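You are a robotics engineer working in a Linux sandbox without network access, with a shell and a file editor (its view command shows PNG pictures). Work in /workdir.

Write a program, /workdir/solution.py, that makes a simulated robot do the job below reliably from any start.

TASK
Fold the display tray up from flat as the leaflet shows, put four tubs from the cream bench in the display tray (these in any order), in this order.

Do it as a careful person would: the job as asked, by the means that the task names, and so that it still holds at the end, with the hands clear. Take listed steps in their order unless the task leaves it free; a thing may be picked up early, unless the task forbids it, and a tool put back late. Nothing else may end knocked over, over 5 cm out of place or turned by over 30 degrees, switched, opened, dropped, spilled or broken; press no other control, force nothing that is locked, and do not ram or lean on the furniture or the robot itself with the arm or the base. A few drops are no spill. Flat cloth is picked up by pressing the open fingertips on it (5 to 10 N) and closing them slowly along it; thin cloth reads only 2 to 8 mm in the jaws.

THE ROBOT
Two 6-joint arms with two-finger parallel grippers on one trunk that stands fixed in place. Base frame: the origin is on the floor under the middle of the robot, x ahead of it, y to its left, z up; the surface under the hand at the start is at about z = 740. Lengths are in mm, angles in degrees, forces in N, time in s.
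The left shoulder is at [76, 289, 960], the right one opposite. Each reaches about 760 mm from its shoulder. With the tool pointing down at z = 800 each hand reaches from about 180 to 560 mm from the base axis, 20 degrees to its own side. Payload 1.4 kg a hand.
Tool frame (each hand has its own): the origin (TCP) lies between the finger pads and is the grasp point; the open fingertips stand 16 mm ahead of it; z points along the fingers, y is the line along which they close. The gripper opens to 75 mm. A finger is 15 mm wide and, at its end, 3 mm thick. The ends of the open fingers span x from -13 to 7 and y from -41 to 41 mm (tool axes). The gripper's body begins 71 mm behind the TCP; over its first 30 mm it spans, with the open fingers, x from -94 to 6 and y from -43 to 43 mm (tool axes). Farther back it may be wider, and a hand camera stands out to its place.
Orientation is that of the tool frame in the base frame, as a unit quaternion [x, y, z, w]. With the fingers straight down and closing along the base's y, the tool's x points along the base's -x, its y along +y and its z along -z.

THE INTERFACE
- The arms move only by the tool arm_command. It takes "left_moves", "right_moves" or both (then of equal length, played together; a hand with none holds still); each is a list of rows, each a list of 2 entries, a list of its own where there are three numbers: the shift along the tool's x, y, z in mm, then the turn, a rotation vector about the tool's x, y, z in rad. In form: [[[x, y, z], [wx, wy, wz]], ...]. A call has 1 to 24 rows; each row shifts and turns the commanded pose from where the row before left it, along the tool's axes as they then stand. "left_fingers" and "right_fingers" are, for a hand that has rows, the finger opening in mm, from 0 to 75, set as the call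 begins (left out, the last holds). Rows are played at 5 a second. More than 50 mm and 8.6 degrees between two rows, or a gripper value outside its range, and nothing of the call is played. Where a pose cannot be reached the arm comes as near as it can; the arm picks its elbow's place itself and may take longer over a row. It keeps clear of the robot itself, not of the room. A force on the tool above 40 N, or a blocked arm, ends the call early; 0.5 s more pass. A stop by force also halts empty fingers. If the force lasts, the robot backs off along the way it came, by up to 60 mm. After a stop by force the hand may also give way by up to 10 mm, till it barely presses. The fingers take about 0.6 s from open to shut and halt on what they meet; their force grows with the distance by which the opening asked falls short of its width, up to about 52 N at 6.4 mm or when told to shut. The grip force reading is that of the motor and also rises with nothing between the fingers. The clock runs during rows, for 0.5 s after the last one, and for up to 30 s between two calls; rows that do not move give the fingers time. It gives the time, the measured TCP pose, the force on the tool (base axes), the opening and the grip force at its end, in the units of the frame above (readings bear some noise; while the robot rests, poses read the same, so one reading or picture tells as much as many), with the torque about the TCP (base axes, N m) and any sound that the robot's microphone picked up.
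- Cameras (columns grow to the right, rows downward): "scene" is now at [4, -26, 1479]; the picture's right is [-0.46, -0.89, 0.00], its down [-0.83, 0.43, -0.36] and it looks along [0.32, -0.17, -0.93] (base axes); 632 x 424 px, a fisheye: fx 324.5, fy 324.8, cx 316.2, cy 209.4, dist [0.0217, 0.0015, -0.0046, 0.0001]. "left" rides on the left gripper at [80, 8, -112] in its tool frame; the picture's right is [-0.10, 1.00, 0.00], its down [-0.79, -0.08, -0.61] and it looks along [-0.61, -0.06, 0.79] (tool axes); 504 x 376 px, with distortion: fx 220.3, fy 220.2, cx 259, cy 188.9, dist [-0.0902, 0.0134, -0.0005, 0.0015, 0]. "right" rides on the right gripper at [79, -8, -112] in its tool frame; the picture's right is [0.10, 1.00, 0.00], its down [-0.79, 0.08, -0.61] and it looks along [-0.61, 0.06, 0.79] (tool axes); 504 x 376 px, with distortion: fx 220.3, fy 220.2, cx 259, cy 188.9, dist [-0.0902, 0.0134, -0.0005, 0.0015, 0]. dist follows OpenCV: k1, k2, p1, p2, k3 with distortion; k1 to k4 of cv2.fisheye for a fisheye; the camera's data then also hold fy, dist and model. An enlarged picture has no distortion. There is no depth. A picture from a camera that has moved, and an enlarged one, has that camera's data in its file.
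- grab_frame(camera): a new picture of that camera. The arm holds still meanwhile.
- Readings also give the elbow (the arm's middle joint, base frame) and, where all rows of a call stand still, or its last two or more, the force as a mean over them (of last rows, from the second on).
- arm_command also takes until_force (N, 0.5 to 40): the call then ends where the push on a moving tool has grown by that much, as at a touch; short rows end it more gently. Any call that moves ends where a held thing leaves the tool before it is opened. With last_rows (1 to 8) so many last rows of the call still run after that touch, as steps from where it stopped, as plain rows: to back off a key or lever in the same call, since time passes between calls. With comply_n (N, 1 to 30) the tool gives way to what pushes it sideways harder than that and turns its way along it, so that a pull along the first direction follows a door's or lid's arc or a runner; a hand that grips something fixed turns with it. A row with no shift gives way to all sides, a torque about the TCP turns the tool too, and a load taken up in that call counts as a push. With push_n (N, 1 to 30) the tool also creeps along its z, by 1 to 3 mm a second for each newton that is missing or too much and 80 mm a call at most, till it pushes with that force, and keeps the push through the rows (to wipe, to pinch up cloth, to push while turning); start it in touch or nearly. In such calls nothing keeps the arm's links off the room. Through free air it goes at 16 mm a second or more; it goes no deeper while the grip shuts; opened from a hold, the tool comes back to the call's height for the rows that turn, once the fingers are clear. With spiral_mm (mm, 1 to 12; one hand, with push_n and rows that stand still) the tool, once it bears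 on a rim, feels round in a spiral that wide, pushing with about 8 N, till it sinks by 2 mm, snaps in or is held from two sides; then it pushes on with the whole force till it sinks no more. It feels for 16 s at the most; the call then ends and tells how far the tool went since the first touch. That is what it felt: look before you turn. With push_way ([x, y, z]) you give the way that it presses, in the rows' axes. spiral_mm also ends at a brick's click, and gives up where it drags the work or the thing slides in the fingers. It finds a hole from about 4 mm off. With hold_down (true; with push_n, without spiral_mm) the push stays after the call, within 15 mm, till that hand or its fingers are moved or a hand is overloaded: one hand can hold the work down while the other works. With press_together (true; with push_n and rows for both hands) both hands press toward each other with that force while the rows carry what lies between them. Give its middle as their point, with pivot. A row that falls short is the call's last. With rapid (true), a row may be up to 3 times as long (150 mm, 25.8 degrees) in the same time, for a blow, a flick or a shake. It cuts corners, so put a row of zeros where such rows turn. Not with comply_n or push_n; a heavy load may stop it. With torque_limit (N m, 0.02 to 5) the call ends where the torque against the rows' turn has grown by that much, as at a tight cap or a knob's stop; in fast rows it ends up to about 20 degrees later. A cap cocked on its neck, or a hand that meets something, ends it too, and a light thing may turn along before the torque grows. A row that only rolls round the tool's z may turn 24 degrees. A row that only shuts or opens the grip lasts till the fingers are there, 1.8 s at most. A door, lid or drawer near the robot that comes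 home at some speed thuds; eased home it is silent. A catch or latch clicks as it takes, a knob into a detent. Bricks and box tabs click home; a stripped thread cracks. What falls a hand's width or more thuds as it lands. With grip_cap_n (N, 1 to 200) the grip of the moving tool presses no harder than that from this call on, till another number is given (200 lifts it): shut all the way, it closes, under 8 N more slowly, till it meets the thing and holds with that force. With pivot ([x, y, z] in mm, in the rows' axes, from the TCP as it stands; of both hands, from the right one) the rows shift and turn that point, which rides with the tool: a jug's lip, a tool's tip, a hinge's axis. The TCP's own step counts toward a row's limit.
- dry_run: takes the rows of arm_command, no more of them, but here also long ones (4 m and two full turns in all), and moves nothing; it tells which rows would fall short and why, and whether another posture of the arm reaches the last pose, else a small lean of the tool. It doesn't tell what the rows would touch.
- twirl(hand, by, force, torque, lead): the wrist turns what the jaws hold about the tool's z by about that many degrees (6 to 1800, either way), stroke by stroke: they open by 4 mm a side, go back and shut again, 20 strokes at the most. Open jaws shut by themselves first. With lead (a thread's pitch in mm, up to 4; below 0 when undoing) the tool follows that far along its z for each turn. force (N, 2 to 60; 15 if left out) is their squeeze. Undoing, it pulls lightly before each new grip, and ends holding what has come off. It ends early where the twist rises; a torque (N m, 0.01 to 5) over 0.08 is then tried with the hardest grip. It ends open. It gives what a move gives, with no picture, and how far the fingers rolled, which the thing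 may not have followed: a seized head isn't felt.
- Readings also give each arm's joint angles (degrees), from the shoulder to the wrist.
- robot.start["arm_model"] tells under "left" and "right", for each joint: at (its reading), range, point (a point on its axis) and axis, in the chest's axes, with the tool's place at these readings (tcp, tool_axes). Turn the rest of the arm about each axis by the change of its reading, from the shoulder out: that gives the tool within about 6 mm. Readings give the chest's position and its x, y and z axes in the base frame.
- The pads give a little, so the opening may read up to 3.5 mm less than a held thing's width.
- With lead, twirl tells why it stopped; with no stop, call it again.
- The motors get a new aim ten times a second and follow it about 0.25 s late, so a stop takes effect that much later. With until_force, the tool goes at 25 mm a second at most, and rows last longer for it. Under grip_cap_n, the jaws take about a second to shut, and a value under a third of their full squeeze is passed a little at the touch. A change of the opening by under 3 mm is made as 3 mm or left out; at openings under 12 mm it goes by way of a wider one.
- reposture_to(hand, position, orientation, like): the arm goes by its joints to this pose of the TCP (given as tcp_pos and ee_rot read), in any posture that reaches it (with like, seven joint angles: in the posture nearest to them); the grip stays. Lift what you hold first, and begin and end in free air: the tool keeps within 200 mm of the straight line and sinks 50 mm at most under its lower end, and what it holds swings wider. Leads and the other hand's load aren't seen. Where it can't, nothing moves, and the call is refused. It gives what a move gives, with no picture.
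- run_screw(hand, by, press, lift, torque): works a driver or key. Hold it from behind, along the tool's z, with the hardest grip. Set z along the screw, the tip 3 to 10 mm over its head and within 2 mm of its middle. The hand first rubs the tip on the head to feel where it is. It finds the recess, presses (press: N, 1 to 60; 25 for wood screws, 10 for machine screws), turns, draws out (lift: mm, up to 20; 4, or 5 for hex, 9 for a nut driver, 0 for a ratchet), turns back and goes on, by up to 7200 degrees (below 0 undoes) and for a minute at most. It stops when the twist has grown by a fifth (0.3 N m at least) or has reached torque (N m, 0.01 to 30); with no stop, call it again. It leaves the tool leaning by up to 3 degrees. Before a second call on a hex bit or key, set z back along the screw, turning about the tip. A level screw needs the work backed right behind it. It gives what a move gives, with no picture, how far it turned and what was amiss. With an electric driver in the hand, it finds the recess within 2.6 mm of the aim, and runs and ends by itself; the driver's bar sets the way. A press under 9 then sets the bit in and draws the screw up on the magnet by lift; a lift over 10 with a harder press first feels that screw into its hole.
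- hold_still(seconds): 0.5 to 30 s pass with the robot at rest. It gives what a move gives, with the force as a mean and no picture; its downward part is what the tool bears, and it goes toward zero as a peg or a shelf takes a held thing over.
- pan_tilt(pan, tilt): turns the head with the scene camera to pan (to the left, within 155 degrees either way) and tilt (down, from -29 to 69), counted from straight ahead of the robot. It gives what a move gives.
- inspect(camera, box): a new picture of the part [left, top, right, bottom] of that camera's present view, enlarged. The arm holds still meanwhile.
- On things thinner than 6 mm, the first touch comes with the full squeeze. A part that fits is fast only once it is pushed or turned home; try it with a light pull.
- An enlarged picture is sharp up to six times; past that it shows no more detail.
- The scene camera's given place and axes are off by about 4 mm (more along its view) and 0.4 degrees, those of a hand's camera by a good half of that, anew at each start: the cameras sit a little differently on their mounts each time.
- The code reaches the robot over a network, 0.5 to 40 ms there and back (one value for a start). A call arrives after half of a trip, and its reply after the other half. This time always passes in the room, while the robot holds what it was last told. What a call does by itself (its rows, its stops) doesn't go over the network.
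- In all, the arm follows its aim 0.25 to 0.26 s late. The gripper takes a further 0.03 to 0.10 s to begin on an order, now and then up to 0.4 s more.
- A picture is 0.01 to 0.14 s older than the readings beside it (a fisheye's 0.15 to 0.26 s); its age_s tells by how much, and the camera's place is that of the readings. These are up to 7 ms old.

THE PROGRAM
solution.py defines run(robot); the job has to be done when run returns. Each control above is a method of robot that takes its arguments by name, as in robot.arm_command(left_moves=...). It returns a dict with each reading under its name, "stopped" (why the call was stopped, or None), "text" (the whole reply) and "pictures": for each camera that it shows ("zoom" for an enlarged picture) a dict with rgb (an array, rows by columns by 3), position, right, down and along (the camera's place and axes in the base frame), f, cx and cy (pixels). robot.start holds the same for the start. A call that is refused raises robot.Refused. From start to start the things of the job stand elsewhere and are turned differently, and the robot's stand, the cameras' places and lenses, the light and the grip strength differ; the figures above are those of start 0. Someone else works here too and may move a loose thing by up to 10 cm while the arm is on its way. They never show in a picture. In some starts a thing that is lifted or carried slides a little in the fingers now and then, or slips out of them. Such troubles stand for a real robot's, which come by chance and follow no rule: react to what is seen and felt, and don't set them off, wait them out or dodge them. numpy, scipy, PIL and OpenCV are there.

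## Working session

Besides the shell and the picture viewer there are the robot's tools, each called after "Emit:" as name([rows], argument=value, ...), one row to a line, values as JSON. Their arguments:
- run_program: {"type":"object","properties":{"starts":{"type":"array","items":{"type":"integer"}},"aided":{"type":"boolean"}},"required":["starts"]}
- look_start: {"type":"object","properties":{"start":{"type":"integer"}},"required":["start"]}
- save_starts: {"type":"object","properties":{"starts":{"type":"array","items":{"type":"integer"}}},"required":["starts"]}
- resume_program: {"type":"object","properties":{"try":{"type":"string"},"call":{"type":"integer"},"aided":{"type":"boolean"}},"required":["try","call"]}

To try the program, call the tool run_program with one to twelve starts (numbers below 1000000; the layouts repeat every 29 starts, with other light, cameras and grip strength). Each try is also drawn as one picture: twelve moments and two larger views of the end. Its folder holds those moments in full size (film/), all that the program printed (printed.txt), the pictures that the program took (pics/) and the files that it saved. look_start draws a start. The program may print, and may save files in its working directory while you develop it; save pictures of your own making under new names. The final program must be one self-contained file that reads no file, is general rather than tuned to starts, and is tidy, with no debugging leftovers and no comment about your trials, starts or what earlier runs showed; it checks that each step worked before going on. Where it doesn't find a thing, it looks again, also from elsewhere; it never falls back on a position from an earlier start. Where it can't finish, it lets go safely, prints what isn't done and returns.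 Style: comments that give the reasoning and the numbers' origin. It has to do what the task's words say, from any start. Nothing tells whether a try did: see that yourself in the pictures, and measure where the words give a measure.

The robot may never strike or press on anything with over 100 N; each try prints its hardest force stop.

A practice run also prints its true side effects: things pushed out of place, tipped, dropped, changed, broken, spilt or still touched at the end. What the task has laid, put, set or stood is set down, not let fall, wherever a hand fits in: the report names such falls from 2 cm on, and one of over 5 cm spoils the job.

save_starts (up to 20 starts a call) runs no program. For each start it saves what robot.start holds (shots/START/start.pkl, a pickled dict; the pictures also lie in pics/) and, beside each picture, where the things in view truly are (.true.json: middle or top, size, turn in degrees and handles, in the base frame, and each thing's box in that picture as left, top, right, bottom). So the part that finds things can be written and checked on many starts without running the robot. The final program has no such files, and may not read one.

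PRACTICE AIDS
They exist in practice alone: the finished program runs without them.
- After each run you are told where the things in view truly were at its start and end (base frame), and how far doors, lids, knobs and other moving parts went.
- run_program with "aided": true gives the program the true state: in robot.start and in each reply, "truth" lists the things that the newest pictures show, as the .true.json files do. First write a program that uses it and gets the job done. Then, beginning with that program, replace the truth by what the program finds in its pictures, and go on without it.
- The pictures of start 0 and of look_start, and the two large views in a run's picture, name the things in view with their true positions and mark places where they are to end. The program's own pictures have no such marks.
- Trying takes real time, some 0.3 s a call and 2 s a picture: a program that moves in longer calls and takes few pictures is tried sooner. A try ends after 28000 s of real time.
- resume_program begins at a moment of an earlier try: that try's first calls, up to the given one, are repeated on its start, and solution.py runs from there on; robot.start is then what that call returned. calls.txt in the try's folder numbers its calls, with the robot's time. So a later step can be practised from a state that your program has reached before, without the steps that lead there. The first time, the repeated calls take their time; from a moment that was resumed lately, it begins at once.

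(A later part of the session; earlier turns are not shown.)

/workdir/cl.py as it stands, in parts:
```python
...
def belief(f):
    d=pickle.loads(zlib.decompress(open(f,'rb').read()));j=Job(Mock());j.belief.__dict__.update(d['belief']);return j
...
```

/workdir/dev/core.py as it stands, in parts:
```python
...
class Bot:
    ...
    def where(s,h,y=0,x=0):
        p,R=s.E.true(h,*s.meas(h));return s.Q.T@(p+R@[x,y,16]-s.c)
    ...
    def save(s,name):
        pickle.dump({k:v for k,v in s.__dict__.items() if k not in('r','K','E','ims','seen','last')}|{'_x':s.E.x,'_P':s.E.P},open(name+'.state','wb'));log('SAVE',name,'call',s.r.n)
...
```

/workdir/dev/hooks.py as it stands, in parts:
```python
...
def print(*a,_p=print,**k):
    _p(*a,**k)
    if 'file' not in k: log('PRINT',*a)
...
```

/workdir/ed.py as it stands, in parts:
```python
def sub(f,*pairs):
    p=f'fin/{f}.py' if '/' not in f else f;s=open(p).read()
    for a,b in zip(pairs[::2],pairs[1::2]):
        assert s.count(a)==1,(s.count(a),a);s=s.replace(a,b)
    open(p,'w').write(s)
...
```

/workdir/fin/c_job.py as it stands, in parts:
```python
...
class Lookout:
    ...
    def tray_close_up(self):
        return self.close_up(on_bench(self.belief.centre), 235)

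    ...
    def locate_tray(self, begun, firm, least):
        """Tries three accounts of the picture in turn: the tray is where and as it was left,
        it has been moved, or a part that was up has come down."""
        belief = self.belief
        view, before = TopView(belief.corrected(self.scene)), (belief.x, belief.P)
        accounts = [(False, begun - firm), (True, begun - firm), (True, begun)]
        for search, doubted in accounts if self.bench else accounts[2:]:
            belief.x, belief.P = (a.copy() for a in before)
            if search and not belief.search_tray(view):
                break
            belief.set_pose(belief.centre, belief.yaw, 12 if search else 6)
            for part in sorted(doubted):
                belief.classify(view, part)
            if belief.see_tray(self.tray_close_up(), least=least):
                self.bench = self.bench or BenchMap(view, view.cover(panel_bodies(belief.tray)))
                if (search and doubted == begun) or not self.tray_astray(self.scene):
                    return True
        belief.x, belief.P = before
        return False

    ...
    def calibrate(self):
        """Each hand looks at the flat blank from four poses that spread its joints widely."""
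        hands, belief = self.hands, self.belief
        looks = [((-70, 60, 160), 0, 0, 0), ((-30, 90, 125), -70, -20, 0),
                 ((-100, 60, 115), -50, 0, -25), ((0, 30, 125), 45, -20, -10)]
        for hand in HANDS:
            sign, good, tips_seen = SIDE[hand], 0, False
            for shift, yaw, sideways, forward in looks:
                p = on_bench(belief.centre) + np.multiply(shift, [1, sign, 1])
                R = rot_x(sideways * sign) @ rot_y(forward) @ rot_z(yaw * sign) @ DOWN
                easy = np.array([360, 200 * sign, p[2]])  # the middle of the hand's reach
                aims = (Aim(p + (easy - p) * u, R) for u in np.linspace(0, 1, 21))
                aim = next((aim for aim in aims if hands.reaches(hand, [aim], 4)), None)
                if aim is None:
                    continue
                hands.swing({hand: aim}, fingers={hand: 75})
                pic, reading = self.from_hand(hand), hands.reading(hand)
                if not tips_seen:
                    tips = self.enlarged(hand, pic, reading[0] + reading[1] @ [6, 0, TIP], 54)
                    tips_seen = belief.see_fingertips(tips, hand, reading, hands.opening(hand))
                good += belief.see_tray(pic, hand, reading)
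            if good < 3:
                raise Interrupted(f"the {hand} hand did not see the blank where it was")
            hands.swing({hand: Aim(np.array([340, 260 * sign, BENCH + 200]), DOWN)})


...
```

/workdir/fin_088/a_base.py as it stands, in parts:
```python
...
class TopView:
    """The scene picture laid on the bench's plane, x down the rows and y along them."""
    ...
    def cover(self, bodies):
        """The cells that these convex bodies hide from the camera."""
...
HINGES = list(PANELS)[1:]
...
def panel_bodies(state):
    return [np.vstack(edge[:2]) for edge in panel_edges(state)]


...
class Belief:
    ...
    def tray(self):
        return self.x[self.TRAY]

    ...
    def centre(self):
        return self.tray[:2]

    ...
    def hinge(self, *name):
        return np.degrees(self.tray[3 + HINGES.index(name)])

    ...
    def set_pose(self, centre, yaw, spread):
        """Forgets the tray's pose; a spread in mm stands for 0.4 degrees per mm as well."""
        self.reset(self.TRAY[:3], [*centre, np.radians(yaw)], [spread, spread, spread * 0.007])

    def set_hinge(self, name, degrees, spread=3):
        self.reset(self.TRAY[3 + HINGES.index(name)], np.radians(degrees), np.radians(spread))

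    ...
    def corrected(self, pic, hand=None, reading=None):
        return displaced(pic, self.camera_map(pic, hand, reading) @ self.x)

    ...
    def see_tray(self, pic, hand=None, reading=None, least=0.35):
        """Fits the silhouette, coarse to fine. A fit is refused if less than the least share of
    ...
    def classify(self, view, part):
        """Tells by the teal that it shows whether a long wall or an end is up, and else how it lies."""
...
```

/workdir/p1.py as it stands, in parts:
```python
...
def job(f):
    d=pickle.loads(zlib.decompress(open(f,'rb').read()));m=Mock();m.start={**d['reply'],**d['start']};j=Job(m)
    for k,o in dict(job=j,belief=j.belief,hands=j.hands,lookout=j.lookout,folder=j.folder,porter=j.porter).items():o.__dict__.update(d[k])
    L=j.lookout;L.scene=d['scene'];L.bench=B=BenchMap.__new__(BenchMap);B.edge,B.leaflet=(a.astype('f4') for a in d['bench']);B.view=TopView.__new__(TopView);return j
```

```bash
cd /workdir; sed -n '/^class Folder/,/^class Job/p' fin/c_job.py
```

```text
class Folder:
    """Slides, turns and folds the tray. Places are (U, V, Z) in the frame of a Side."""

    def __init__(self, hands, lookout, belief):
        self.hands, self.lookout, self.belief = hands, lookout, belief
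        self.begun = set()   # long walls and ends that have been worked on
        self.folded = set()  # long walls and ears that were seen to stay up
        self.clicks, self.tucks = Counter(), Counter()

    @property
    def firm(self):
        """The parts that should be up. For an end both tabs were heard to go home, or else it
        has been tucked twice: with its tabs out, it would not stay shut."""
        ends = {("outer", end) for end in (-1, 1) if self.clicks[end] >= 2 or self.tucks[end] >= 2}
        return ends | (self.folded & self.begun)

    def stands(self, *part):
        return part in self.firm and self.belief.hinge(*part) > 65

    def drag(self, site, turn):
        """Slides the flat blank with both hands pressing on it; it pivots under a single one."""
        hands, centre, press = self.hands, self.belief.centre, 10
        if abs(turn) > 2:
            # The fingertips roll and bend by 19 mm before the blank follows, and then it does
            # by four fifths. It also drifts toward the robot as it turns.
            lever = np.interp(abs(wrap(self.belief.yaw + turn / 2, 180)), (15, 50), (110, 170))
            turn = np.clip(1.25 * turn + np.degrees(19 / lever) * np.sign(turn), -48, 48)
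        shift = site + [0.25 * abs(turn), 0] - centre

        def spot(hand, arm, share):
            return on_bench(centre + shift * share) + rot_z(turn * share) @ arm * SIDE[hand]

        def aim(hand, arm, share, height, force=None):
            # A hand that leans forward reaches farther: a degree for each 5 mm past 420.
            far = max(norm(spot(hand, arm, u)[:2] - hands.arms[hand].turret) for u in (0, 1))
            R = rot_x(-5 * SIDE[hand]) @ rot_y(-max(0, far - 420) / 5) @ DOWN
            return Aim(spot(hand, arm, share) + UP * height - R[:, 2] * TIP, R, force)

        def usable(arm):
            spots = np.array([spot(hand, arm, u)[:2] for hand in HANDS for u in (0, 1)])
            return self.lookout.bench.to_edge(spots).min() > 20 and all(
                hands.reaches(hand, [aim(hand, arm, u, height) for u in (0, 1) for height in (0, 90)])
                for hand in HANDS)

        # Spots 20 mm inside the outline; the pair that lies most nearly left and right is best.
        rim = [(168, 0), (168, 30), (166, 60), (140, 102), (110, 106), (65, 110), (30, 110), (0, 110)]
        arms = [rot_z(self.belief.yaw) @ [x * sx, y * sy, 0] for x, y in rim
                for sx in (-1, 1) for sy in (-1, 1)]
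        arms.sort(key=lambda arm: abs(wrap(heading(arm) + turn / 2 - 90, 360)))
        arm = next(filter(usable, arms[:10]), None)
        if arm is None:
            raise Interrupted("the hands cannot both press on the blank")
        hands.swing({hand: aim(hand, arm, 0, 90) for hand in HANDS}, fingers=dict.fromkeys(HANDS, 0))
        hands.move({hand: aim(hand, arm, 0, 12) for hand in HANDS})
        hands.move({hand: aim(hand, arm, 0, 4, -press * UP) for hand in HANDS}, step=6)

        def tip(hand):
            p, R = hands.pose(hand)
            return p + R[:, 2] * TIP

        def force(hand, share):
            # The card slides on the bench with a friction coefficient of about 0.55.
            return press * (0.55 * unit(spot(hand, arm, share + 0.01) - spot(hand, arm, share)) - UP)

        for hand in HANDS:
            self.belief.feel_height(hand, tip(hand)[2] - BENCH, CARD)
        level = {hand: tip(hand)[2] - BENCH for hand in HANDS}
        shares = np.linspace(0, 1, int(max(abs(turn) / 4, norm(shift) / 10, 3)) + 1)
        for part in np.array_split(shares, len(shares) // 3):
            hands.move({hand: [aim(hand, arm, u, level[hand], force(hand, u)) for u in part]
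                        for hand in HANDS}, step=38)
            # A hand that is held back digs in, so it gives way by the arm's 0.7 mm per N.
            for hand in HANDS:
                level[hand] += 0.7 * max(hands.reply[hand + "_ft_force"][2] - 2 * press, 0)
        self.belief.set_pose(site, self.belief.yaw + 0.7 * turn, 12)
        # Easing off where the hands have got to, not where they were sent, leaves the blank put.
        hands.move({hand: [Aim(hands.pose(hand)[0] + UP * rise, aim(hand, arm, 1, 0).R) for rise in (0, 10)]
                    for hand in HANDS}, step=12)
        hands.move({hand: aim(hand, arm, 1, 90) for hand in HANDS})

    def swivel(self, site, turn):
        """Takes an upright long wall between the fingers and slides the tray to a new pose."""
        hands, belief = self.hands, self.belief

        def path(p, R, turn, count):
            centre = on_bench(belief.centre)
            return [Aim(centre + (on_bench(site) - centre) * u + rot_z(turn * u) @ (p - centre),
                        rot_z(turn * u) @ R) for u in np.linspace(0, 1, count)]

        def grasp(side, lean, back, along):
            return side.aim((WALL_CREASE + 5, along, 25), lean, back)

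        def drawn_back(aim, distance):
            return Aim(aim.p - aim.R[:, 2] * distance, aim.R)

        def feasible(choice):
            hand, side, turn, *tilt = choice
            aims = path(*grasp(side, *tilt)[:2], turn, 16)
            # The arm is at its straightest as it lets go, where a small error costs much reach.
            return (hands.reaches(hand, aims + [drawn_back(aims[0], 90)], 4)
                    and hands.reaches(hand, [drawn_back(aims[-1], 55)], 12))

        # A quarter turn may go either way. Tilting the hand along the wall adds to its reach.
        turns = [turn, turn - 180 * np.sign(turn)] if abs(turn) > 60 else [turn]
        tilts = [(10, 20, -40), (8, 25, -45), (5, 30, -48), (2, 35, -50), (0, 42, -50)]
        choices = [(hand, Side(belief, (0, sy, 0), SIDE[hand] * flip), way, *tilt)
                   for flip in (1, -1) for tilt in tilts for hand in HANDS for way in turns
                   for sy in (-1, 1) if ("wall", sy) in self.folded]
        choice = next(filter(feasible, choices), None)
        if choice is None:
            raise Interrupted("no hand can turn the tray from there")
        hand, side, turn, *tilt = choice
        hands.swing({hand: drawn_back(grasp(side, *tilt), 90)}, fingers={hand: 44})
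        self.lookout.confirm_tray(hand)
        hands.move({hand: [drawn_back(grasp(side, *tilt), 30), grasp(side, *tilt)]}, step=15)
        hands.grip(hand, 0, force=20)
        if not 1 < hands.opening(hand) < 6:
            raise Interrupted("the fingers missed the wall")
        p, R = hands.pose(hand)
        aims = path(p + UP * 1.5, R, turn, int(max(abs(turn) / 4.5, norm(site - belief.centre) / 10)) + 3)
        try:
            hands.move({hand: aims})
        finally:
            p1, R1 = hands.pose(hand)
            belief.set_pose((p1 + R1 @ R.T @ (on_bench(belief.centre) - p))[:2],
                            belief.yaw + heading((R1 @ R.T)[:, 0]), 6)
        hands.grip(hand, 44)
        hands.move({hand: hands.drawn_in(hand, drawn_back(aims[-1], 55))}, step=15)

    # The other hand pins the base with its shut fingertips, leaning 25 degrees away so that
    # the wrists stay apart.

    @staticmethod
    def pinning(side, press=21, outward=0):
        return side.aim((-10, 0, CARD + 1), -25, force=(outward, 0, -press))

    def pin(self, hand, side):
        hands, holder = self.hands, OTHER[hand]
        hands.swing({holder: side.aim((-10, 0, 95), -25)}, fingers={holder: 0})
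        self.lookout.confirm_tray(holder)
        hands.move({holder: side.aim((-10, 0, 12), -25)})
        hands.move({holder: [self.pinning(side, 2), self.pinning(side)]}, step=6)
        height = side.place_of(hands.pose(holder))[2]
        if height > 12 or hands.reply[holder + "_ft_force"][2] < 14:
            raise Interrupted("the holding hand does not press on the base")
        self.belief.feel_height(holder, height, CARD - 3.3)  # the slanting fingers bend by 3.3 mm
        hands.swing({hand: side.aim((150, 0, 110), 5)}, fingers={hand: 60})
        self.lookout.confirm_tray(hand)

    def unpin(self, hand, side):
        self.hands.move({OTHER[hand]: side.aim((-10, 0, 8), -25)}, step=8)
        self.hands.move({OTHER[hand]: side.aim((-20, 0, 100), -25)})

    def lift_edge(self, hand, side, name, crease, length, gap, press, pull):
        """Nothing gets under flat card: a fingertip presses on its edge and lifts it by friction.

        The panel springs back to a third or so of that, which leaves a gap for the next stroke."""
        hands, edge = self.hands, crease + length

        def finger(place, force=None):
            return side.aim(place, 5, force=force, offset=30)

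        for attempt in range(4):
            if length * np.sin(np.radians(self.belief.hinge(*name))) > gap:
                return
            if attempt == 3:
                raise Interrupted("the edge of the card does not come up")
            press = max(press, 6 + 2 * attempt)  # more grips better, but curls a flap that has creases
            hands.move({hand: [finger((edge + 5, 0, 70)), finger((edge + 5, 0, 12))]}, fingers={hand: 60})
            hands.move({hand: finger((edge + 3, 0, 1), (0, 0, -5))}, step=5)
            level = side.place_of(hands.pose(hand), 30)[2]
            hands.move({hand: finger((edge - 1.5, 0, level), (-max(press, 10), 0, -7)),
                        OTHER[hand]: self.pinning(side, outward=press / 2)}, step=5)
            # The finger bends unseen by 0.6 mm per N, so the arc is laid from where it reads.
            touch = np.clip(side.place_of(hands.pose(hand), 30)[0], edge - 11, edge + 2)
            pivot = np.array([touch - length, 0, level])
            # Briskly, since the tip creeps across the 3 mm edge as long as it is loaded.
            hands.move({hand: [finger(pivot + length * toward(a),
                                      min(a / 12, 1) * pull * toward(a + 90) - press * toward(a))
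                               for a in np.linspace(0, 56, 9)]}, step=16)
            hands.move({hand: finger(pivot + (length + 18) * toward(46)),
                        OTHER[hand]: self.pinning(side)}, step=12)
            hands.move({hand: side.aim((edge, 0, length + 30), 15)})
            self.belief.set_hinge(name, 15, spread=12)
            self.lookout.refit_tray(hand)

    def fold_side(self, hand):
        side = Side.facing(self.belief, hand)
        wall = ("wall", side.outward[1])
        ears = {way: ("ear", side.outward[1], way * side.along[0]) for way in (1, -1)}
        if not self.stands(*wall):
            self.folded -= {wall, *ears.values()}
        self.begun.add(wall)
        self.pin(hand, side)
        for _ in range(3):
            if wall not in self.folded:
                # The scooping fingertips pass the edge 7 mm up, and are 6 mm thick together.
                self.lift_edge(hand, side, wall, WALL_CREASE, WALL, gap=14, press=13, pull=6)
                self.over_fold(hand, side)
                for ear in ears.values():
                    self.belief.set_hinge(ear, -37, spread=8)
                self.check(wall, hand, expected=84, least=76)
        if wall not in self.folded:
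            raise Interrupted("the long wall does not stay up")
        # The ears fold lightly, and a jolt on top of the full pressure would pass the 40 N limit.
        self.hands.move({OTHER[hand]: self.pinning(side, 14)}, step=6)
        for way, ear in 3 * list(ears.items()):
            if ear not in self.folded:
                self.fold_ear(hand, side, way)
                self.stand_wall(hand, side)
                self.check(ear, hand, expected=85, least=72)
        self.unpin(hand, side)

    def check(self, name, hand, expected, least):
        self.belief.set_hinge(name, expected)
        angle = self.lookout.angle_of(name, hand, 30, 112)
        if angle is not None and angle > least:
            self.folded.add(name)

    def over_fold(self, hand, side):
        """A crease rests at 0.6 times (its peak less 15 degrees): 161 leave the wall upright."""
        hands, pivot, peak = self.hands, np.array([WALL_CREASE, 0, CARD / 2]), 161

        def at(angle, force):
            # The slanting fingers first scoop up the edge; from 80 degrees their tips push the face.
            scoop = WALL * toward(angle) - 15 * toward(60) + 6 * toward(-30)
            push = 37 * toward(angle) + 4 * toward(angle - 90)
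            share = np.clip((angle - 55) / 25, 0, 1)
            return side.aim(pivot + scoop + (push - scoop) * share, 30, force=force * toward(angle + 90))

        hands.shut(hand)
        hands.move({hand: [side.aim((145, 0, 75), 30), side.aim((138, 0, 10), 30)]})
        # The crease takes 5.5 N here. From 144 degrees the ears meet the end flaps and have to
        # bend back, which takes up to 22 N.
        hands.move({hand: [at(25, 0), *(at(a, 5.5) for a in range(30, 141, 10)), at(148, 12), at(157, 22)]},
                   step=8)
        angle = 157
        for _ in range(4):
            u, _, z = side.place_of(hands.pose(hand)) - pivot
            missing = peak - np.degrees(np.arctan2(z, u)) % 360
            if missing < 1.2:
                break
            angle += min(0.7 * missing, 4)
            hands.move({hand: at(angle, 22 + 1.1 * (angle - 157))}, step=4)
        hands.move({hand: [*(at(a, 0) for a in range(150, 79, -10)), side.aim((125, 0, 90), 30)]}, step=12)

    def fold_ear(self, hand, side, way):
        """Sweeps the far (1) or near (-1) ear from bent back to 150 degrees; it rests near 85.

        Fingers that overhang the ear meet its top edge, 33 mm above their tips and so ahead of
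        them, and press it down. So they overhang as little as they can, and rise as they sweep,
        which draws the ear up by friction, clear of the creases in the end flap."""
        def leaning(angle, rise, force, back, lead):
            def by_angle(*values):
                return np.interp(angle, (0, 90, 150), values)

            c, _, s = toward(angle)
            radius, lead = by_angle(52, 52, 47), lead * np.interp(angle, (-80, -10), (0, 1))
            place = (by_angle(90, 85, 78) - radius * s, way * (EAR_CREASE + radius * c + lead),
                     np.interp(angle, (0, 60, 120), (10, 21, 16)) + rise)
            return side.aim(place, by_angle(20, 12, 8), back - side.stretch, force * np.array([-c, -way * s, 0]))

        def at(angle, rise=0, force=0):
            if way < 0:  # leaning back by 20 degrees stands the fingers' slanting side upright
                return leaning(angle, rise, force, *(np.interp(angle, (20, 70), v) for v in ((0, 20), (28, 13))))
            # Leaning back gives reach; past 44 degrees the hand's camera would meet the bench.
            for back in range(3, 45):
                aim = leaning(angle, rise, force, back, 3 + 33 * np.tan(np.radians(back)))
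                if self.hands.nimble(hand, aim):
                    break
            return aim

        self.hands.move({hand: [at(-80, 80), at(-80)]}, fingers={hand: 0})
        self.hands.move({hand: [at(angle, force=1.5) for angle in range(-70, 151, 10)]}, step=12)
        self.hands.move({hand: [at(130), at(120, 35), at(120, 80)]}, step=15)

    def stand_wall(self, hand, side):
        """Folding an ear drags its wall outward; a push to just past upright undoes that."""
        self.hands.move({hand: [side.aim((125, 0, 95), 25), side.aim((115, 0, 30), 25)]})
        self.hands.move({hand: side.aim((86, 0, 30), 25, force=(-4, 0, 0))}, step=8)
        self.hands.move({hand: [side.aim((112, 0, 32), 25), side.aim((135, 0, 100), 25)]}, step=20)
        self.belief.set_hinge(("wall", side.outward[1]), 84, spread=2)

    def fold_end(self, hand):
        side = Side.facing(self.belief, hand)
        end = side.outward[0]
        self.begun.add(("outer", end))
        self.pin(hand, side)
        heard = self.hands.clicks
        try:
            if self.belief.hinge("outer", end) > 80:
                self.hands.move({hand: [side.aim((84.5, 0, height), 0) for height in (100, 17)]},
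                                step=15, fingers={hand: 36})
            else:
                if self.belief.hinge("top", end) < 25:
                    self.lift_edge(hand, side, ("outer", end), END_CREASE, FLAP, gap=9, press=6, pull=2.5)
                    self.raise_end(hand, side)
                    self.bend_end(hand, side)
                else:
                    self.raise_bent_end(hand, side)
                self.roll_over(hand, side)
            self.tuck(hand, side)
            self.press_home(hand, side)
            self.tucks[end] += 1
        finally:
            self.clicks[end] += self.hands.clicks - heard
        for part in ("outer", "top", "inner"):
            self.belief.set_hinge((part, end), 90, spread=1)
        self.unpin(hand, side)

    def raise_end(self, hand, side):
        """Scoops up the whole end flap, as a long wall, till it stands against the ears."""
        pivot = np.array([END_CREASE, 0, CARD / 2])

        def at(angle, force):
            scoop = FLAP * toward(angle) - 12 * toward(65) + 6 * toward(-25)
            push = 78 * toward(angle) + 4 * toward(angle - 90)
            share = np.clip((angle - 55) / 25, 0, 1)
            return side.aim(pivot + scoop + (push - scoop) * share, np.interp(angle, (50, 90), (25, 50)),
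                            force=force * toward(angle + 90))

        self.hands.shut(hand)
        self.hands.move({hand: [side.aim((212, 0, 100), 25), side.aim((208, 0, 20), 25)]})
        self.hands.move({hand: [side.aim((202, 0, 6.5), 25), at(10, 0)]}, step=8)
        self.hands.move({hand: [at(angle, 2.5) for angle in np.linspace(15, 90, 12)]}, step=12)

    # An end is rolled with the fingers 40 mm apart and leaning outward by 50 degrees. The upper
    # one then lies on the inner wall, and the lower one keeps the outer wall from swinging out.

    def bend_end(self, hand, side):
        """The fingers part while the upper one keeps its spot on the flap and bends it inward."""
        fold = np.array([86, 0, WALL + CARD])
        arc = [side.aim(fold + 28 * toward(a) + 4 * toward(a - 90), 50, force=8 * toward(a + 90), offset=-20)
               for a in range(95, 146, 10)]
        self.hands.move({hand: arc}, step=38, fingers={hand: 40})
        # That has pushed the ears in by 20 degrees, and the flap would trap them there. So it is
        # drawn outward on its way down, which lets them spring back under the top strip.
        for angle, lean in ((74, 25), (78, 5)):
            self.insist(hand, side, self.propping(side, angle, lean, 40, push=-2), hold=21)

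    @staticmethod
    def propping(side, angle, lean, opening, push=5):
        """The lower finger against the outer wall, when that stands at this angle."""
        place = [END_CREASE, 0, CARD / 2] + 38 * toward(angle) + 2 * toward(angle - 90)
        return side.aim(place, lean, force=push * toward(angle + 90), offset=opening / 2)

    def raise_bent_end(self, hand, side):
        """An end that has sprung back half rolled would only crumple under a push from above.

        So the wide open fingers straddle it, and the lower one stands the outer wall up."""
        outer = self.belief.hinge("outer", side.outward[0])
        beside = [END_CREASE, 0, CARD / 2] + WALL * toward(outer) + 10 * toward(-50)
        self.hands.move({hand: [side.aim(beside + up * toward(40), 50, offset=37.5) for up in (70, -8)]},
                        step=20, fingers={hand: 75})
        self.hands.move({hand: [self.propping(side, a, 50, 75) for a in np.linspace(outer, 89, 6)]}, step=6)
        for opening in (63, 51, 40):
            self.insist(hand, side, self.propping(side, 88, 50, opening), hold=21, fingers={hand: opening})

    def roll_over(self, hand, side):
        """The hand rights itself about the lower fingertip, then sweeps the inner wall down.

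        The fingers grip the card so well that a pinch at a wide angle would lock and pull
        the top strip open. So they close only as fast as the inner wall comes round."""
        self.insist(hand, side, self.propping(side, 86, 0, 40, push=3.5), hold=21)
        # The holder eases off, lest the two hands work against each other through the tray.
        for opening, place, force in ((34, (61, 0, 25), (3, 0, -3)), (26, (68, 0, 17), (4, 0, -3))):
            self.insist(hand, side, side.aim(place, 0, force=force, offset=-opening / 2),
                        step=6, fingers={hand: opening})
            if side.place_of(self.hands.pose(hand))[2] > place[2] + 10:
                raise Interrupted("the inner wall has jammed on the ears")

    def insist(self, hand, side, aims, hold=12, **options):
        """Card that brushes both fingers counts as held, and its leaving them stops both hands."""
        for _ in range(3):
            with suppress(Slipped):
                return self.hands.move({hand: aims, OTHER[hand]: self.pinning(side, hold)}, **options)
        raise Interrupted("the end wall keeps slipping from the fingers")

    def tuck(self, hand, side):
        """Pinches the two walls together, then strokes down till the tabs click into their slots."""
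        hands, heard = self.hands, self.hands.clicks
        for squeeze in (19, 24, 19, 28):
            # Outer wall, ear and inner wall make 9.5 mm, and the grip grows by 8 N for each mm
            # that the opening falls short of that. 40 N drag the tabs over the base to their slots.
            self.insist(hand, side, [side.aim((84.5, 0, 17), 0)] * 5, fingers={hand: 4.3})
            if not 6 < hands.opening(hand) < 12:
                raise Interrupted("the end wall did not close over the ears")
            # The gripper locks itself, so it has to let go before it can hold more lightly.
            u, _, z = side.place_of(hands.pose(hand))
            with suppress(Slipped):
                hands.grip(hand, 13, rows=3)
            hands.grip(hand, 0, force=squeeze, rows=3)
            # Under a push of about the grip, the outer finger slides down its wall, and the
            # inner one takes its wall along.
            for down in (squeeze - 6, squeeze):
                if hands.opening(hand) < 9.9 and hands.clicks < heard + 2:
                    hands.move({hand: [side.aim((u, 0, z - 3), 0, force=(0, 0, -down))] * 2}, step=5)
            hands.move({hand: side.aim(side.place_of(hands.pose(hand)), 0)}, step=5)
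            with suppress(Slipped):
                hands.grip(hand, 26)
            if hands.clicks >= heard + 2:
                break
            self.insist(hand, side, side.aim((84.5, 0, 17), 0), step=8)
        self.insist(hand, side, side.aim((84, 0, 100), 0), step=15)

    def press_home(self, hand, side):
        """10 N on the fold's inner half seat the tabs; with much more the fingertips slide off.

        The fold is only 9 mm wide, so they step inward across it till they sink past it."""
        hands = self.hands
        hands.shut(hand)
        hands.move({hand: side.aim((87, 0, 80), 0)})
        for u in (87, 84.5, 82):
            hands.move({hand: side.aim((u, 0, 59), 0)}, step=12)
            hands.move({hand: [side.aim((u, 0, WALL + 4), 0, force=(0, 0, -f)) for f in (2, 6, 10, 10)]}, step=4)
            if u < 87 and side.place_of(hands.pose(hand))[2] < WALL - 1:
                break
            hands.move({hand: side.aim((u, 0, 59), 0)}, step=12)
        hands.move({hand: [side.aim((u, 0, 62), 0), side.aim((100, 0, 110), 5)]}, step=15)


# ---------------------------------------------------------------- the job

class Job:
```

```bash
cd /workdir; sed -n '186,200p' runs/088_start30052/calls.txt | cut -c1-150; ls runs/088_start30052/pics/*.png | tr '\n' ' ' | sed 's/runs.088_start30052.pics.//g'; sed -n '/    def see_tray/,/    def see_fingertips/p;/    def classify/,/^    def [a-bd-z]/p;/    def measure_hinge/,/^    def [a-ln-z]/p' fin/a_base.py | head -220
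```

```text
186 264.6 s arm_command
187 266.9 s arm_command
188 267.6 s reposture_to
189 268.3 s reposture_to
190 272.6 s arm_command
191 272.6 s grab_frame
192 272.7 s inspect
193 277.5 s arm_command
194 278.2 s arm_command
195 278.2 s grab_frame
196 278.3 s inspect
197 279.5 s arm_command
198 282.2 s arm_command
199 284.7 s arm_command
200 285.4 s arm_command
000_left.png 000_right.png 000_scene.png 007_scene.png 008_zoom.png 011_right.png 012_zoom.png 016_right.png 019_right.png 023_right.png 028_left.png 029_zoom.png 032_left.png 036_left.png 040_left.png 044_scene.png 045_zoom.png 048_right.png 055_zoom.png 062_scene.png 063_zoom.png 066_left.png 076_scene.png 077_zoom.png 080_left.png 087_zoom.png 094_scene.png 095_zoom.png 108_scene.png 109_zoom.png 122_scene.png 123_zoom.png 134_scene.png 135_zoom.png 138_left.png 144_right.png 153_right.png 162_right.png 171_right.png 178_zoom.png 187_zoom.png 196_zoom.png 201_scene.png 202_zoom.png 205_right.png 210_left.png 215_zoom.png 222_scene.png 223_zoom.png 226_right.png 227_zoom.png 232_left.png 239_zoom.png 246_zoom.png 253_zoom.png 257_scene.png 258_zoom.png 261_right.png 262_zoom.png 267_left.png 274_zoom.png 280_zoom.png 287_zoom.png 291_scene.png 292_zoom.png 295_right.png 296_zoom.png 301_left.png 308_zoom.png 314_zoom.png 321_zoom.png 325_scene.png 326_zoom.png 329_right.png 336_scene.png 337_zoom.png 340_right.png 345_left.png 353_left.png 362_left.png 369_zoom.png 378_zoom.png 386_zoom.png 391_scene.png 392_zoom.png 395_left.png 402_scene.png 403_zoom.png 406_left.png 411_right.png 419_right.png 428_right.png 463_scene.png 464_zoom.png 467_right.png 472_left.png 480_left.png 488_left.png 531_scene.png 532_zoom.png 533_zoom.png 536_left.png 540_scene.png 545_scene.png 546_zoom.png 547_zoom.png 550_left.png 554_scene.png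 559_scene.png 560_zoom.png 561_zoom.png 564_right.png 566_scene.png 567_zoom.png 568_zoom.png 571_right.png 575_scene.png 580_scene.png 581_zoom.png 582_zoom.png 585_right.png 590_zoom.png 592_zoom.png 598_scene.png 599_zoom.png 600_zoom.png 603_right.png 607_scene.png 609_zoom.png 615_scene.png 616_zoom.png 617_zoom.png     def see_tray(self, pic, hand=None, reading=None, least=0.35):
        """Fits the silhouette, coarse to fine. A fit is refused if less than the least share of
        the outline was found, or if it lies more than nine standard deviations off."""
        M = np.vstack([self.camera_map(pic, hand, reading), np.eye(self.SIZE)[self.TRAY]])
        prior, C = M @ self.x, M @ self.P @ M.T
        firmness, z = np.linalg.inv(C), prior
        red = cv2.GaussianBlur(pic["rgb"][..., 0].astype("f4"), (0, 0), 0.6)
        teal = tealness(pic["rgb"])
        mm = pic["f"] / (220 if hand else 900)  # pixels per mm at the usual distance
        for reach in (24, 24, 12, 6, 3, 3) if hand else (16, 12, 6, 3, 3):
            face, index, pixels, normal = silhouette(displaced(pic, z[:6]), z[6:])
            if len(index) < 20:
                return False
            edge, found = find_edges(red, teal, pixels, normal, max(reach * mm, 3), min(reach, 12) * mm)

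            def misfit(z):
                points = np.concatenate(panel_edges(z[6:]), axis=1)[face, index]
                return ((project(displaced(pic, z[:6]), points) - edge) * normal).sum(1)[found]

            r = misfit(z)
            J = np.zeros((len(r), len(z)))
            for j in np.flatnonzero(np.diag(C) > 4e-8):
                J[:, j] = (misfit(z + np.eye(len(z))[j] * 1e-4) - r) / 1e-4
            scale, dz = max(reach / 6, 0.6) * mm, np.zeros(len(z))
            for _ in range(5):
                # Cauchy weights shed what the hands hide; three neighbours count as one sample.
                weight = 1 / (3 * (scale ** 2 + (r + J @ dz) ** 2))
                H = (J.T * weight) @ J
                dz = -np.linalg.solve(H + firmness, (J.T * weight) @ r + firmness @ (z - prior))
            z, r = z + dz, r + J @ dz
        found, surprise = (np.abs(r) < 1.5 * mm).sum() / len(index), (z - prior) @ firmness @ (z - prior)
        if found < least or surprise > 80:
            return False
        gain = self.P @ M.T @ firmness
        self.x = self.x + gain @ (z - prior)
        P = self.P - gain @ (C - np.linalg.inv(H + firmness)) @ gain.T
        self.P = (P + P.T) / 2
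        return True

    def search_tray(self, view):
        """Slides the tray's shape over the whole top view at every yaw, and takes the best."""
        evidence = np.where(view.teal, 1, -1).astype("f4")
        pad = 60  # cells: half the blank's diagonal and the walls' parallax
        evidence = cv2.copyMakeBorder(evidence, *[pad] * 4, cv2.BORDER_CONSTANT, value=-1)
        best = (0, None, None)
        middle = view.places.mean((0, 1))
        column, row = np.round(view.cells(middle)).astype(int)
        for yaw in self.yaw + np.arange(-90, 90, 4):
            mask = view.cover(panel_bodies(np.r_[middle, np.radians(yaw), self.tray[3:]]))
            shape = np.pad(mask, pad)[row:row + 2 * pad + 1, column:column + 2 * pad + 1]
            fit = cv2.matchTemplate(evidence, shape.astype("f4"), cv2.TM_CCORR) / shape.sum()
            if fit.max() > best[0]:
                best = (fit.max(), view.places[np.unravel_index(fit.argmax(), fit.shape)], yaw)
        if best[1] is not None:
            self.set_pose(best[1], best[2], 12)
        return best[1] is not None

    def classify(self, view, part):
    def classify(self, view, part):
        """Tells by the teal that it shows whether a long wall or an end is up, and else how it lies."""
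        """Tells by the teal that it shows whether a long wall or an end is up, and else how it lies."""
        kind, sign = part
        kind, sign = part
        if kind == "wall":
        if kind == "wall":
            names = [part, ("ear", sign, -1), ("ear", sign, 1)]
            names = [part, ("ear", sign, -1), ("ear", sign, 1)]
            shapes = [(84, *(self.hinge(*ear) for ear in names[1:])), (55, -37, -37),
            shapes = [(84, *(self.hinge(*ear) for ear in names[1:])), (55, -37, -37),
                      *((angle, 0, 0) for angle in range(0, 61, 15))]
                      *((angle, 0, 0) for angle in range(0, 61, 15))]
        else:
        else:
            names = [part, ("top", sign), ("inner", sign)]
            names = [part, ("top", sign), ("inner", sign)]
            shapes = [(90, 90, 90), (48, 50, 60), (48, 50, 15), *((angle, 3, 3) for angle in range(0, 61, 10))]
            shapes = [(90, 90, 90), (48, 50, 60), (48, 50, 15), *((angle, 3, 3) for angle in range(0, 61, 10))]
        evidence, scores = np.where(view.teal, 1, -1), []
        evidence, scores = np.where(view.teal, 1, -1), []
        for shape in shapes:
        for shape in shapes:
            state = self.tray
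            state = self.tray
            state[[3 + HINGES.index(name) for name in names]] = np.radians(shape)
            state[[3 + HINGES.index(name) for name in names]] = np.radians(shape)
            scores.append((evidence * view.cover(panel_bodies(state))).sum())
            scores.append((evidence * view.cover(panel_bodies(state))).sum())
        # A half rolled end covers 350 cells more than a shut one, but may be seen edge-on with
        # A half rolled end covers 350 cells more than a shut one, but may be seen edge-on with
        # only half of them teal. So a shut end must leave three quarters of them bare.
        # only half of them teal. So a shut end must leave three quarters of them bare.
        scores[0] -= 175 * (kind == "outer")
        scores[0] -= 175 * (kind == "outer")
        best = int(np.argmax(scores))
        best = int(np.argmax(scores))
        for name, angle in zip(names, shapes[best]):
        for name, angle in zip(names, shapes[best]):
            self.set_hinge(name, angle, spread=6 if best else 2)
            self.set_hinge(name, angle, spread=6 if best else 2)


    def measure_hinge(self, pic, name, angles):
    def measure_hinge(self, pic, name, angles):
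    def measure_hinge(self, pic, name, angles):
        """Takes for a wall or an ear the angle at which its top edge shows best."""
        """Takes for a wall or an ear the angle at which its top edge shows best."""
        teal, state, fits = tealness(pic["rgb"]), self.tray, []
        teal, state, fits = tealness(pic["rgb"]), self.tray, []
        for angle in angles:
        for angle in angles:
            state[3 + HINGES.index(name)] = np.radians(angle)
            state[3 + HINGES.index(name)] = np.radians(angle)
            fits.append(cut_edge_fit(pic, teal, state, name))
            fits.append(cut_edge_fit(pic, teal, state, name))
        fits = np.array(fits)
        fits = np.array(fits)
        if fits.max() < 0.5:
        if fits.max() < 0.5:
            return False
            return False
        best = (np.abs(angles - angles[fits.argmax()]) < 10) & (fits > fits.max() - 0.15)
        best = (np.abs(angles - angles[fits.argmax()]) < 10) & (fits > fits.max() - 0.15)
        self.set_hinge(name, angles[best].mean(), 2)
        self.set_hinge(name, angles[best].mean(), 2)
        return True
        return True
```

```bash
cd /workdir; python3 - <<'E'
from PIL import Image
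d='runs/088_start30052/pics/'
ims=[Image.open(d+f).convert('RGB') for f in ('202_zoom.png','223_zoom.png','239_zoom.png','337_zoom.png','210_left.png','232_left.png')]
W=Image.new('RGB',(1500,900))
for i,im in enumerate(ims):
    im=im.resize((500,int(500*im.height/im.width)));W.paste(im,(i%3*500,i//3*500))
W.save('m.png')
E
```

```text
(no output)
```

View /workdir/m.png

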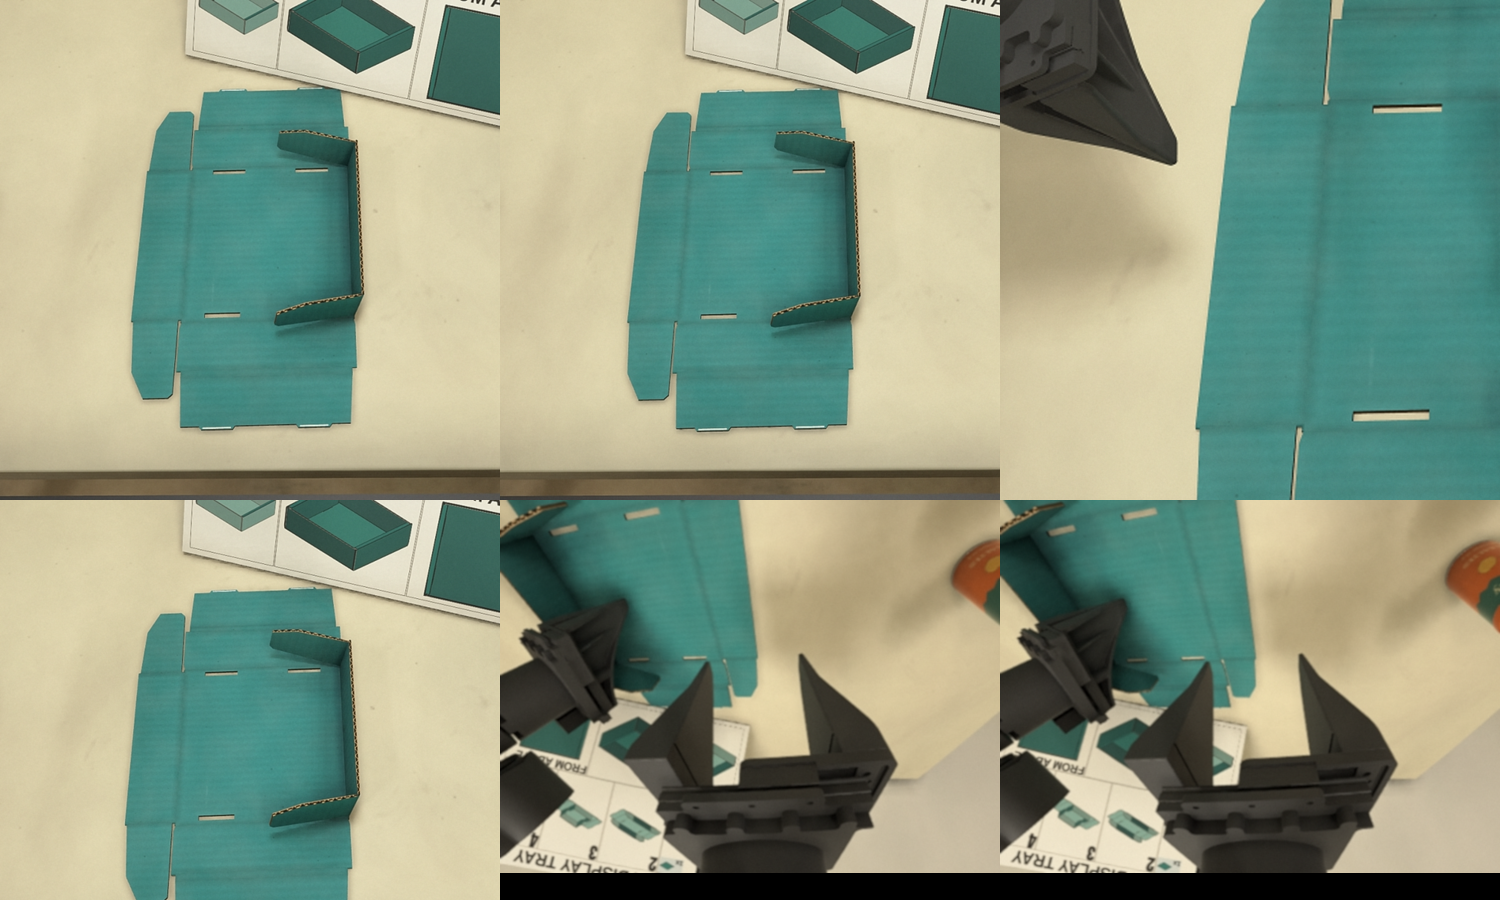

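```bash
cd /workdir; sed -n '/^class TopView/,/^class BenchMap/p' fin/a_base.py; sed -n '/    def set_hinge/,/    def [a-r]/p' fin/a_base.py | head -20; head -30 cl.py; cat > q4.py <<'E'
exec(open('p1.py').read())
import json
from PIL import Image
def load(f):
    d=json.load(open(f+'.json'));d={k:(np.array(v,float) if isinstance(v,list) else v) for k,v in d.items()};d['rgb']=np.array(Image.open(f+'.png').convert('RGB'));return d
j=job('runs/088_start30052/173.state');b=j.belief
sc,zo=load('runs/088_start30052/pics/201_scene'),load('runs/088_start30052/pics/202_zoom')
print(sc.keys())
b.set_pose((429.9,79),1.1,6)
view=TopView(b.corrected(sc));ev=np.where(view.teal,1,-1);names=[('wall',1),('ear',1,-1),('ear',1,1)]
for a in range(0,61,15):
    s=b.tray;s[[3+HINGES.index(n) for n in names]]=np.radians((a,0,0));print(a,(ev*view.cover(panel_bodies(s))).sum())
x,P=b.x.copy(),b.P.copy()
for a in range(0,61,15):
    b.x,b.P=x.copy(),P.copy()
    for n,v in zip(names,(a,0,0)):b.set_hinge(n,v,6)
    print(a,[ (b.__setattr__('x',xx.copy()),b.__setattr__('P',PP.copy()),b.see_tray(zo,least=l))[2] for xx,PP in [(b.x.copy(),b.P.copy())] for l in (.95,.9,.85,.45)],b.centre.round(1),np.degrees(b.tray[3:9]).round())
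E
python3 mk.py final; python3 q4.py
```

```text
class TopView:
    """The scene picture laid on the bench's plane, x down the rows and y along them."""

    CELL = 4.0
    CORNER = np.array([40.0, -640.0])
    SHAPE = (225, 320)  # 900 by 1280 mm: all that the hands can reach

    def __init__(self, pic):
        self.eye = pic["position"]
        self.places = np.moveaxis(np.indices(self.SHAPE), 0, -1) * self.CELL + self.CORNER
        pixels = project(pic, on_bench(self.places)).astype("f4")
        self.rgb = cv2.remap(pic["rgb"], pixels[..., 0], pixels[..., 1], cv2.INTER_LINEAR)
        # Closing the gaps of up to 24 mm takes in cut edges, slots and deep shade.
        teal = (tealness(self.rgb) > 0.09).astype("u1")
        self.teal = cv2.morphologyEx(teal, cv2.MORPH_CLOSE, disc(3)) > 0

    def cells(self, xy):
        return (np.asarray(xy) - self.CORNER)[..., ::-1] / self.CELL

    def cover(self, bodies):
        """The cells that these convex bodies hide from the camera."""
        mask = np.zeros(self.SHAPE, "u1")
        for points in bodies:
            d = points - self.eye
            shadow = self.eye[:2] + d[:, :2] * (BENCH - self.eye[2]) / d[:, 2:]
            fill_hull(mask, self.cells(shadow))
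        return mask


def fill_hull(mask, pixels):
    cv2.fillConvexPoly(mask, cv2.convexHull(np.round(pixels * 8).astype("i4")), 1, shift=3)


def disc(radius):
    return cv2.getStructuringElement(cv2.MORPH_ELLIPSE, (2 * radius + 1,) * 2)


class BenchMap:
    def set_hinge(self, name, degrees, spread=3):
        self.reset(self.TRAY[3 + HINGES.index(name)], np.radians(degrees), np.radians(spread))

    def hand_map(self, hand, p, R):
exec(open('mock.py').read().split("if __name__")[0])
import glob,json,pickle,zlib
def loadpic(f):
    p={k:np.array(v) if isinstance(v,list) else v for k,v in json.load(open(f+'.json')).items()};p['rgb']=cv2.imread(f+'.png')[...,::-1].copy();return p
def belief(f):
    d=pickle.loads(zlib.decompress(open(f,'rb').read()));j=Job(Mock());j.belief.__dict__.update(d['belief']);return j
if __name__=='__main__':
    fs=sorted(glob.glob('runs/048_start10/pics/*scene.json'));print(fs)
    j=belief('runs/048_start10/328.state');b=j.belief;I=[]
    for f in fs[:4]:
        p=loadpic(f[:-5]);v=TopView(b.corrected(p));names=[(k,1) for k in('outer','top','inner')];sc=[]
        for shape in [(90,90,90),(50,50,20),(36,40,20),(17,66,21),(0,3,3),(30,3,3)]:
            st=b.tray;st[[3+HINGES.index(n) for n in names]]=np.radians(shape);sc.append((np.where(v.teal,1,-1)*v.cover(panel_bodies(st))).sum())
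        print(sc);c=v.cells(b.centre).astype(int);s=np.s_[c[1]-40:c[1]+40,c[0]-55:c[0]+55]
        I.append(cv2.resize(np.vstack([v.rgb[s][...,::-1],np.dstack([v.teal[s]*255]*3).astype('u1')]),None,fx=3,fy=3))
    cv2.imwrite('m.png',np.hstack(I))
dict_keys(['position', 'right', 'down', 'along', 'f', 'cx', 'cy', 'fy', 'dist', 'model', 'age_s', 'rgb'])
0 4225
15 4191
30 4214
45 4301
60 4208
0 [True, True, True, True] [429.2  76.7] [81. 78. 77. -0.  0.  0.]
15 [True, True, True, True] [429.2  76.6] [81. 78. 77.  0.  0.  0.]
30 [False, False, True, True] [429.   76.6] [81. 78. 77. 29. -4. -3.]
45 [False, False, True, True] [429.   76.7] [81. 78. 77. 29. -4. -3.]
60 [False, False, True, True] [429.   76.7] [81. 78. 77. 30. -4. -3.]
```

```bash
cd /workdir; grep -n "see_tray" fin/*.py dev/*.py mk.py | cut -c1-170; cat > e1.py <<'E'
from ed import *
sub('fin/a_base.py','''        """Fits the silhouette, coarse to fine. A fit is refused if less than the least share of
        the outline was found, or if it lies more than nine standard deviations off."""
''','''        """Fits the silhouette, coarse to fine, and returns the share of the outline that was found.

        A fit is refused, with 0, below the least share or more than nine standard deviations off."""
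''','''            if len(index) < 20:
                return False
''','''            if len(index) < 20:
                return 0
''','''        if found < least or surprise > 80:
            return False
''','''        if found < least or surprise > 80:
            return 0
''','''        self.P = (P + P.T) / 2
        return True

    def search_tray''','''        self.P = (P + P.T) / 2
        return found

    def see_classified_tray(self, pic, least):
        """From the head, a flat long wall has nearly the outline of one raised by 30 degrees.

        So a wall that is taken to be half up is also tried flat, and the better fit decides."""
        half_up = [("wall", sy) for sy in (-1, 1)
                   if 10 < self.hinge("wall", sy) < 65 and abs(self.hinge("ear", sy, 1)) < 10]
        before, fits = (self.x, self.P), []
        for wall in [None] + half_up:
            self.x, self.P = (a.copy() for a in before)
            if wall:
                self.set_hinge(wall, 0, spread=6)
            fits.append((self.see_tray(pic, least=least), self.x, self.P))
        found, self.x, self.P = max(fits, key=lambda fit: fit[0])
        return found

    def search_tray''')
sub('fin/c_job.py','if belief.see_tray(self.tray_close_up(), least=least):','if belief.see_classified_tray(self.tray_close_up(), least):',
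'good += belief.see_tray(pic, hand, reading)','good += belief.see_tray(pic, hand, reading) > 0')
E
python3 e1.py; python3 mk.py final; cat >> q4.py <<'E'
b.x,b.P=x.copy(),P.copy();b.classify(view,('wall',1));print(b.see_classified_tray(zo,.45),np.degrees(b.tray[3:9]).round())
E
python3 q4.py | tail -1; grep -n -B3 -A12 "see_tray" mk.py dev/hooks* 2>/dev/null | head -60; ls dev
```

```text
fin/a_base.py:713:    def see_tray(self, pic, hand=None, reading=None, least=0.35):
fin/c_job.py:38:        if not (self.belief.see_tray(self.from_hand(hand), hand, self.hands.reading(hand))
fin/c_job.py:39:                or self.belief.see_tray(self.tray_close_up())):
fin/c_job.py:114:            if belief.see_tray(self.tray_close_up(), least=least):
fin/c_job.py:185:                good += belief.see_tray(pic, hand, reading)
dev/hooks.py:64:def _see(self,pic,hand=None,*a,_old=Belief.see_tray,**k):
dev/hooks.py:67:Belief.see_tray=_see
0.9553571428571429 [81. 78. 77. -0.  0.  0.]
dev/hooks.py-61-    _sys.settrace(lambda fr,ev,arg:prof if fr.f_code is f.__code__ else None)
dev/hooks.py-62-    try:return f(*a,**k),v
dev/hooks.py-63-    finally:_sys.settrace(None)
dev/hooks.py:64:def _see(self,pic,hand=None,*a,_old=Belief.see_tray,**k):
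dev/hooks.py-65-    r,v=_peek(_old,self,pic,hand,*a,**k);self.quality=(v['found'],v['surprise']) if 'surprise' in v else (0,0)
dev/hooks.py-66-    log('   see',hand or 'scene',bool(r),'q %.2f m %.0f'%self.quality,self.centre,'%.1f'%wrap(self.yaw,180),np.degrees(self.tray[3:]).round().astype(int) if self.tray[3:].max()>.01 else '','| T',_truth());return r
dev/hooks.py:67:Belief.see_tray=_see
dev/hooks.py-68-def _tips(self,*a,_old=Belief.see_fingertips):
dev/hooks.py-69-    r=_old(self,*a)
dev/hooks.py-70-    if not r:log('   no tips',a[1])
dev/hooks.py-71-    return r
dev/hooks.py-72-Belief.see_fingertips=_tips
dev/hooks.py-73-def _angle(self,name,*a,_old=Lookout.angle_of):
dev/hooks.py-74-    r=_old(self,name,*a);log('   angle',name,r and round(r),'| T',_truth());return r
dev/hooks.py-75-Lookout.angle_of=_angle
dev/hooks.py-76-def _tubs(self,hand,around,_old=Lookout.tubs_from):
dev/hooks.py-77-    r=_old(self,hand,around);log('   tubs',hand,around,'->',*r,'| T',_truth(True).split('tubs')[1]);return r
dev/hooks.py-78-Lookout.tubs_from=_tubs
dev/hooks.py-79-def _locate(self,complete,_old=Lookout.locate_tubs):
body.py
cam.py
core.py
dr2.py
e1.py
e10.py
e11.py
e12.py
e13.py
e14.py
e15.py
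e16.py
e17.py
e18.py
e2.py
e3.py
e4.py
e5.py
e6.py
e7.py
e8.py
e9.py
ea2.py
ear.py
est.py
far.py
flat.py
gr.py
hooks.py
kin.py
le.py
lib0.py
lib1.py
ph.py
sl.py
steps.py
sw.py
tubs.py
```

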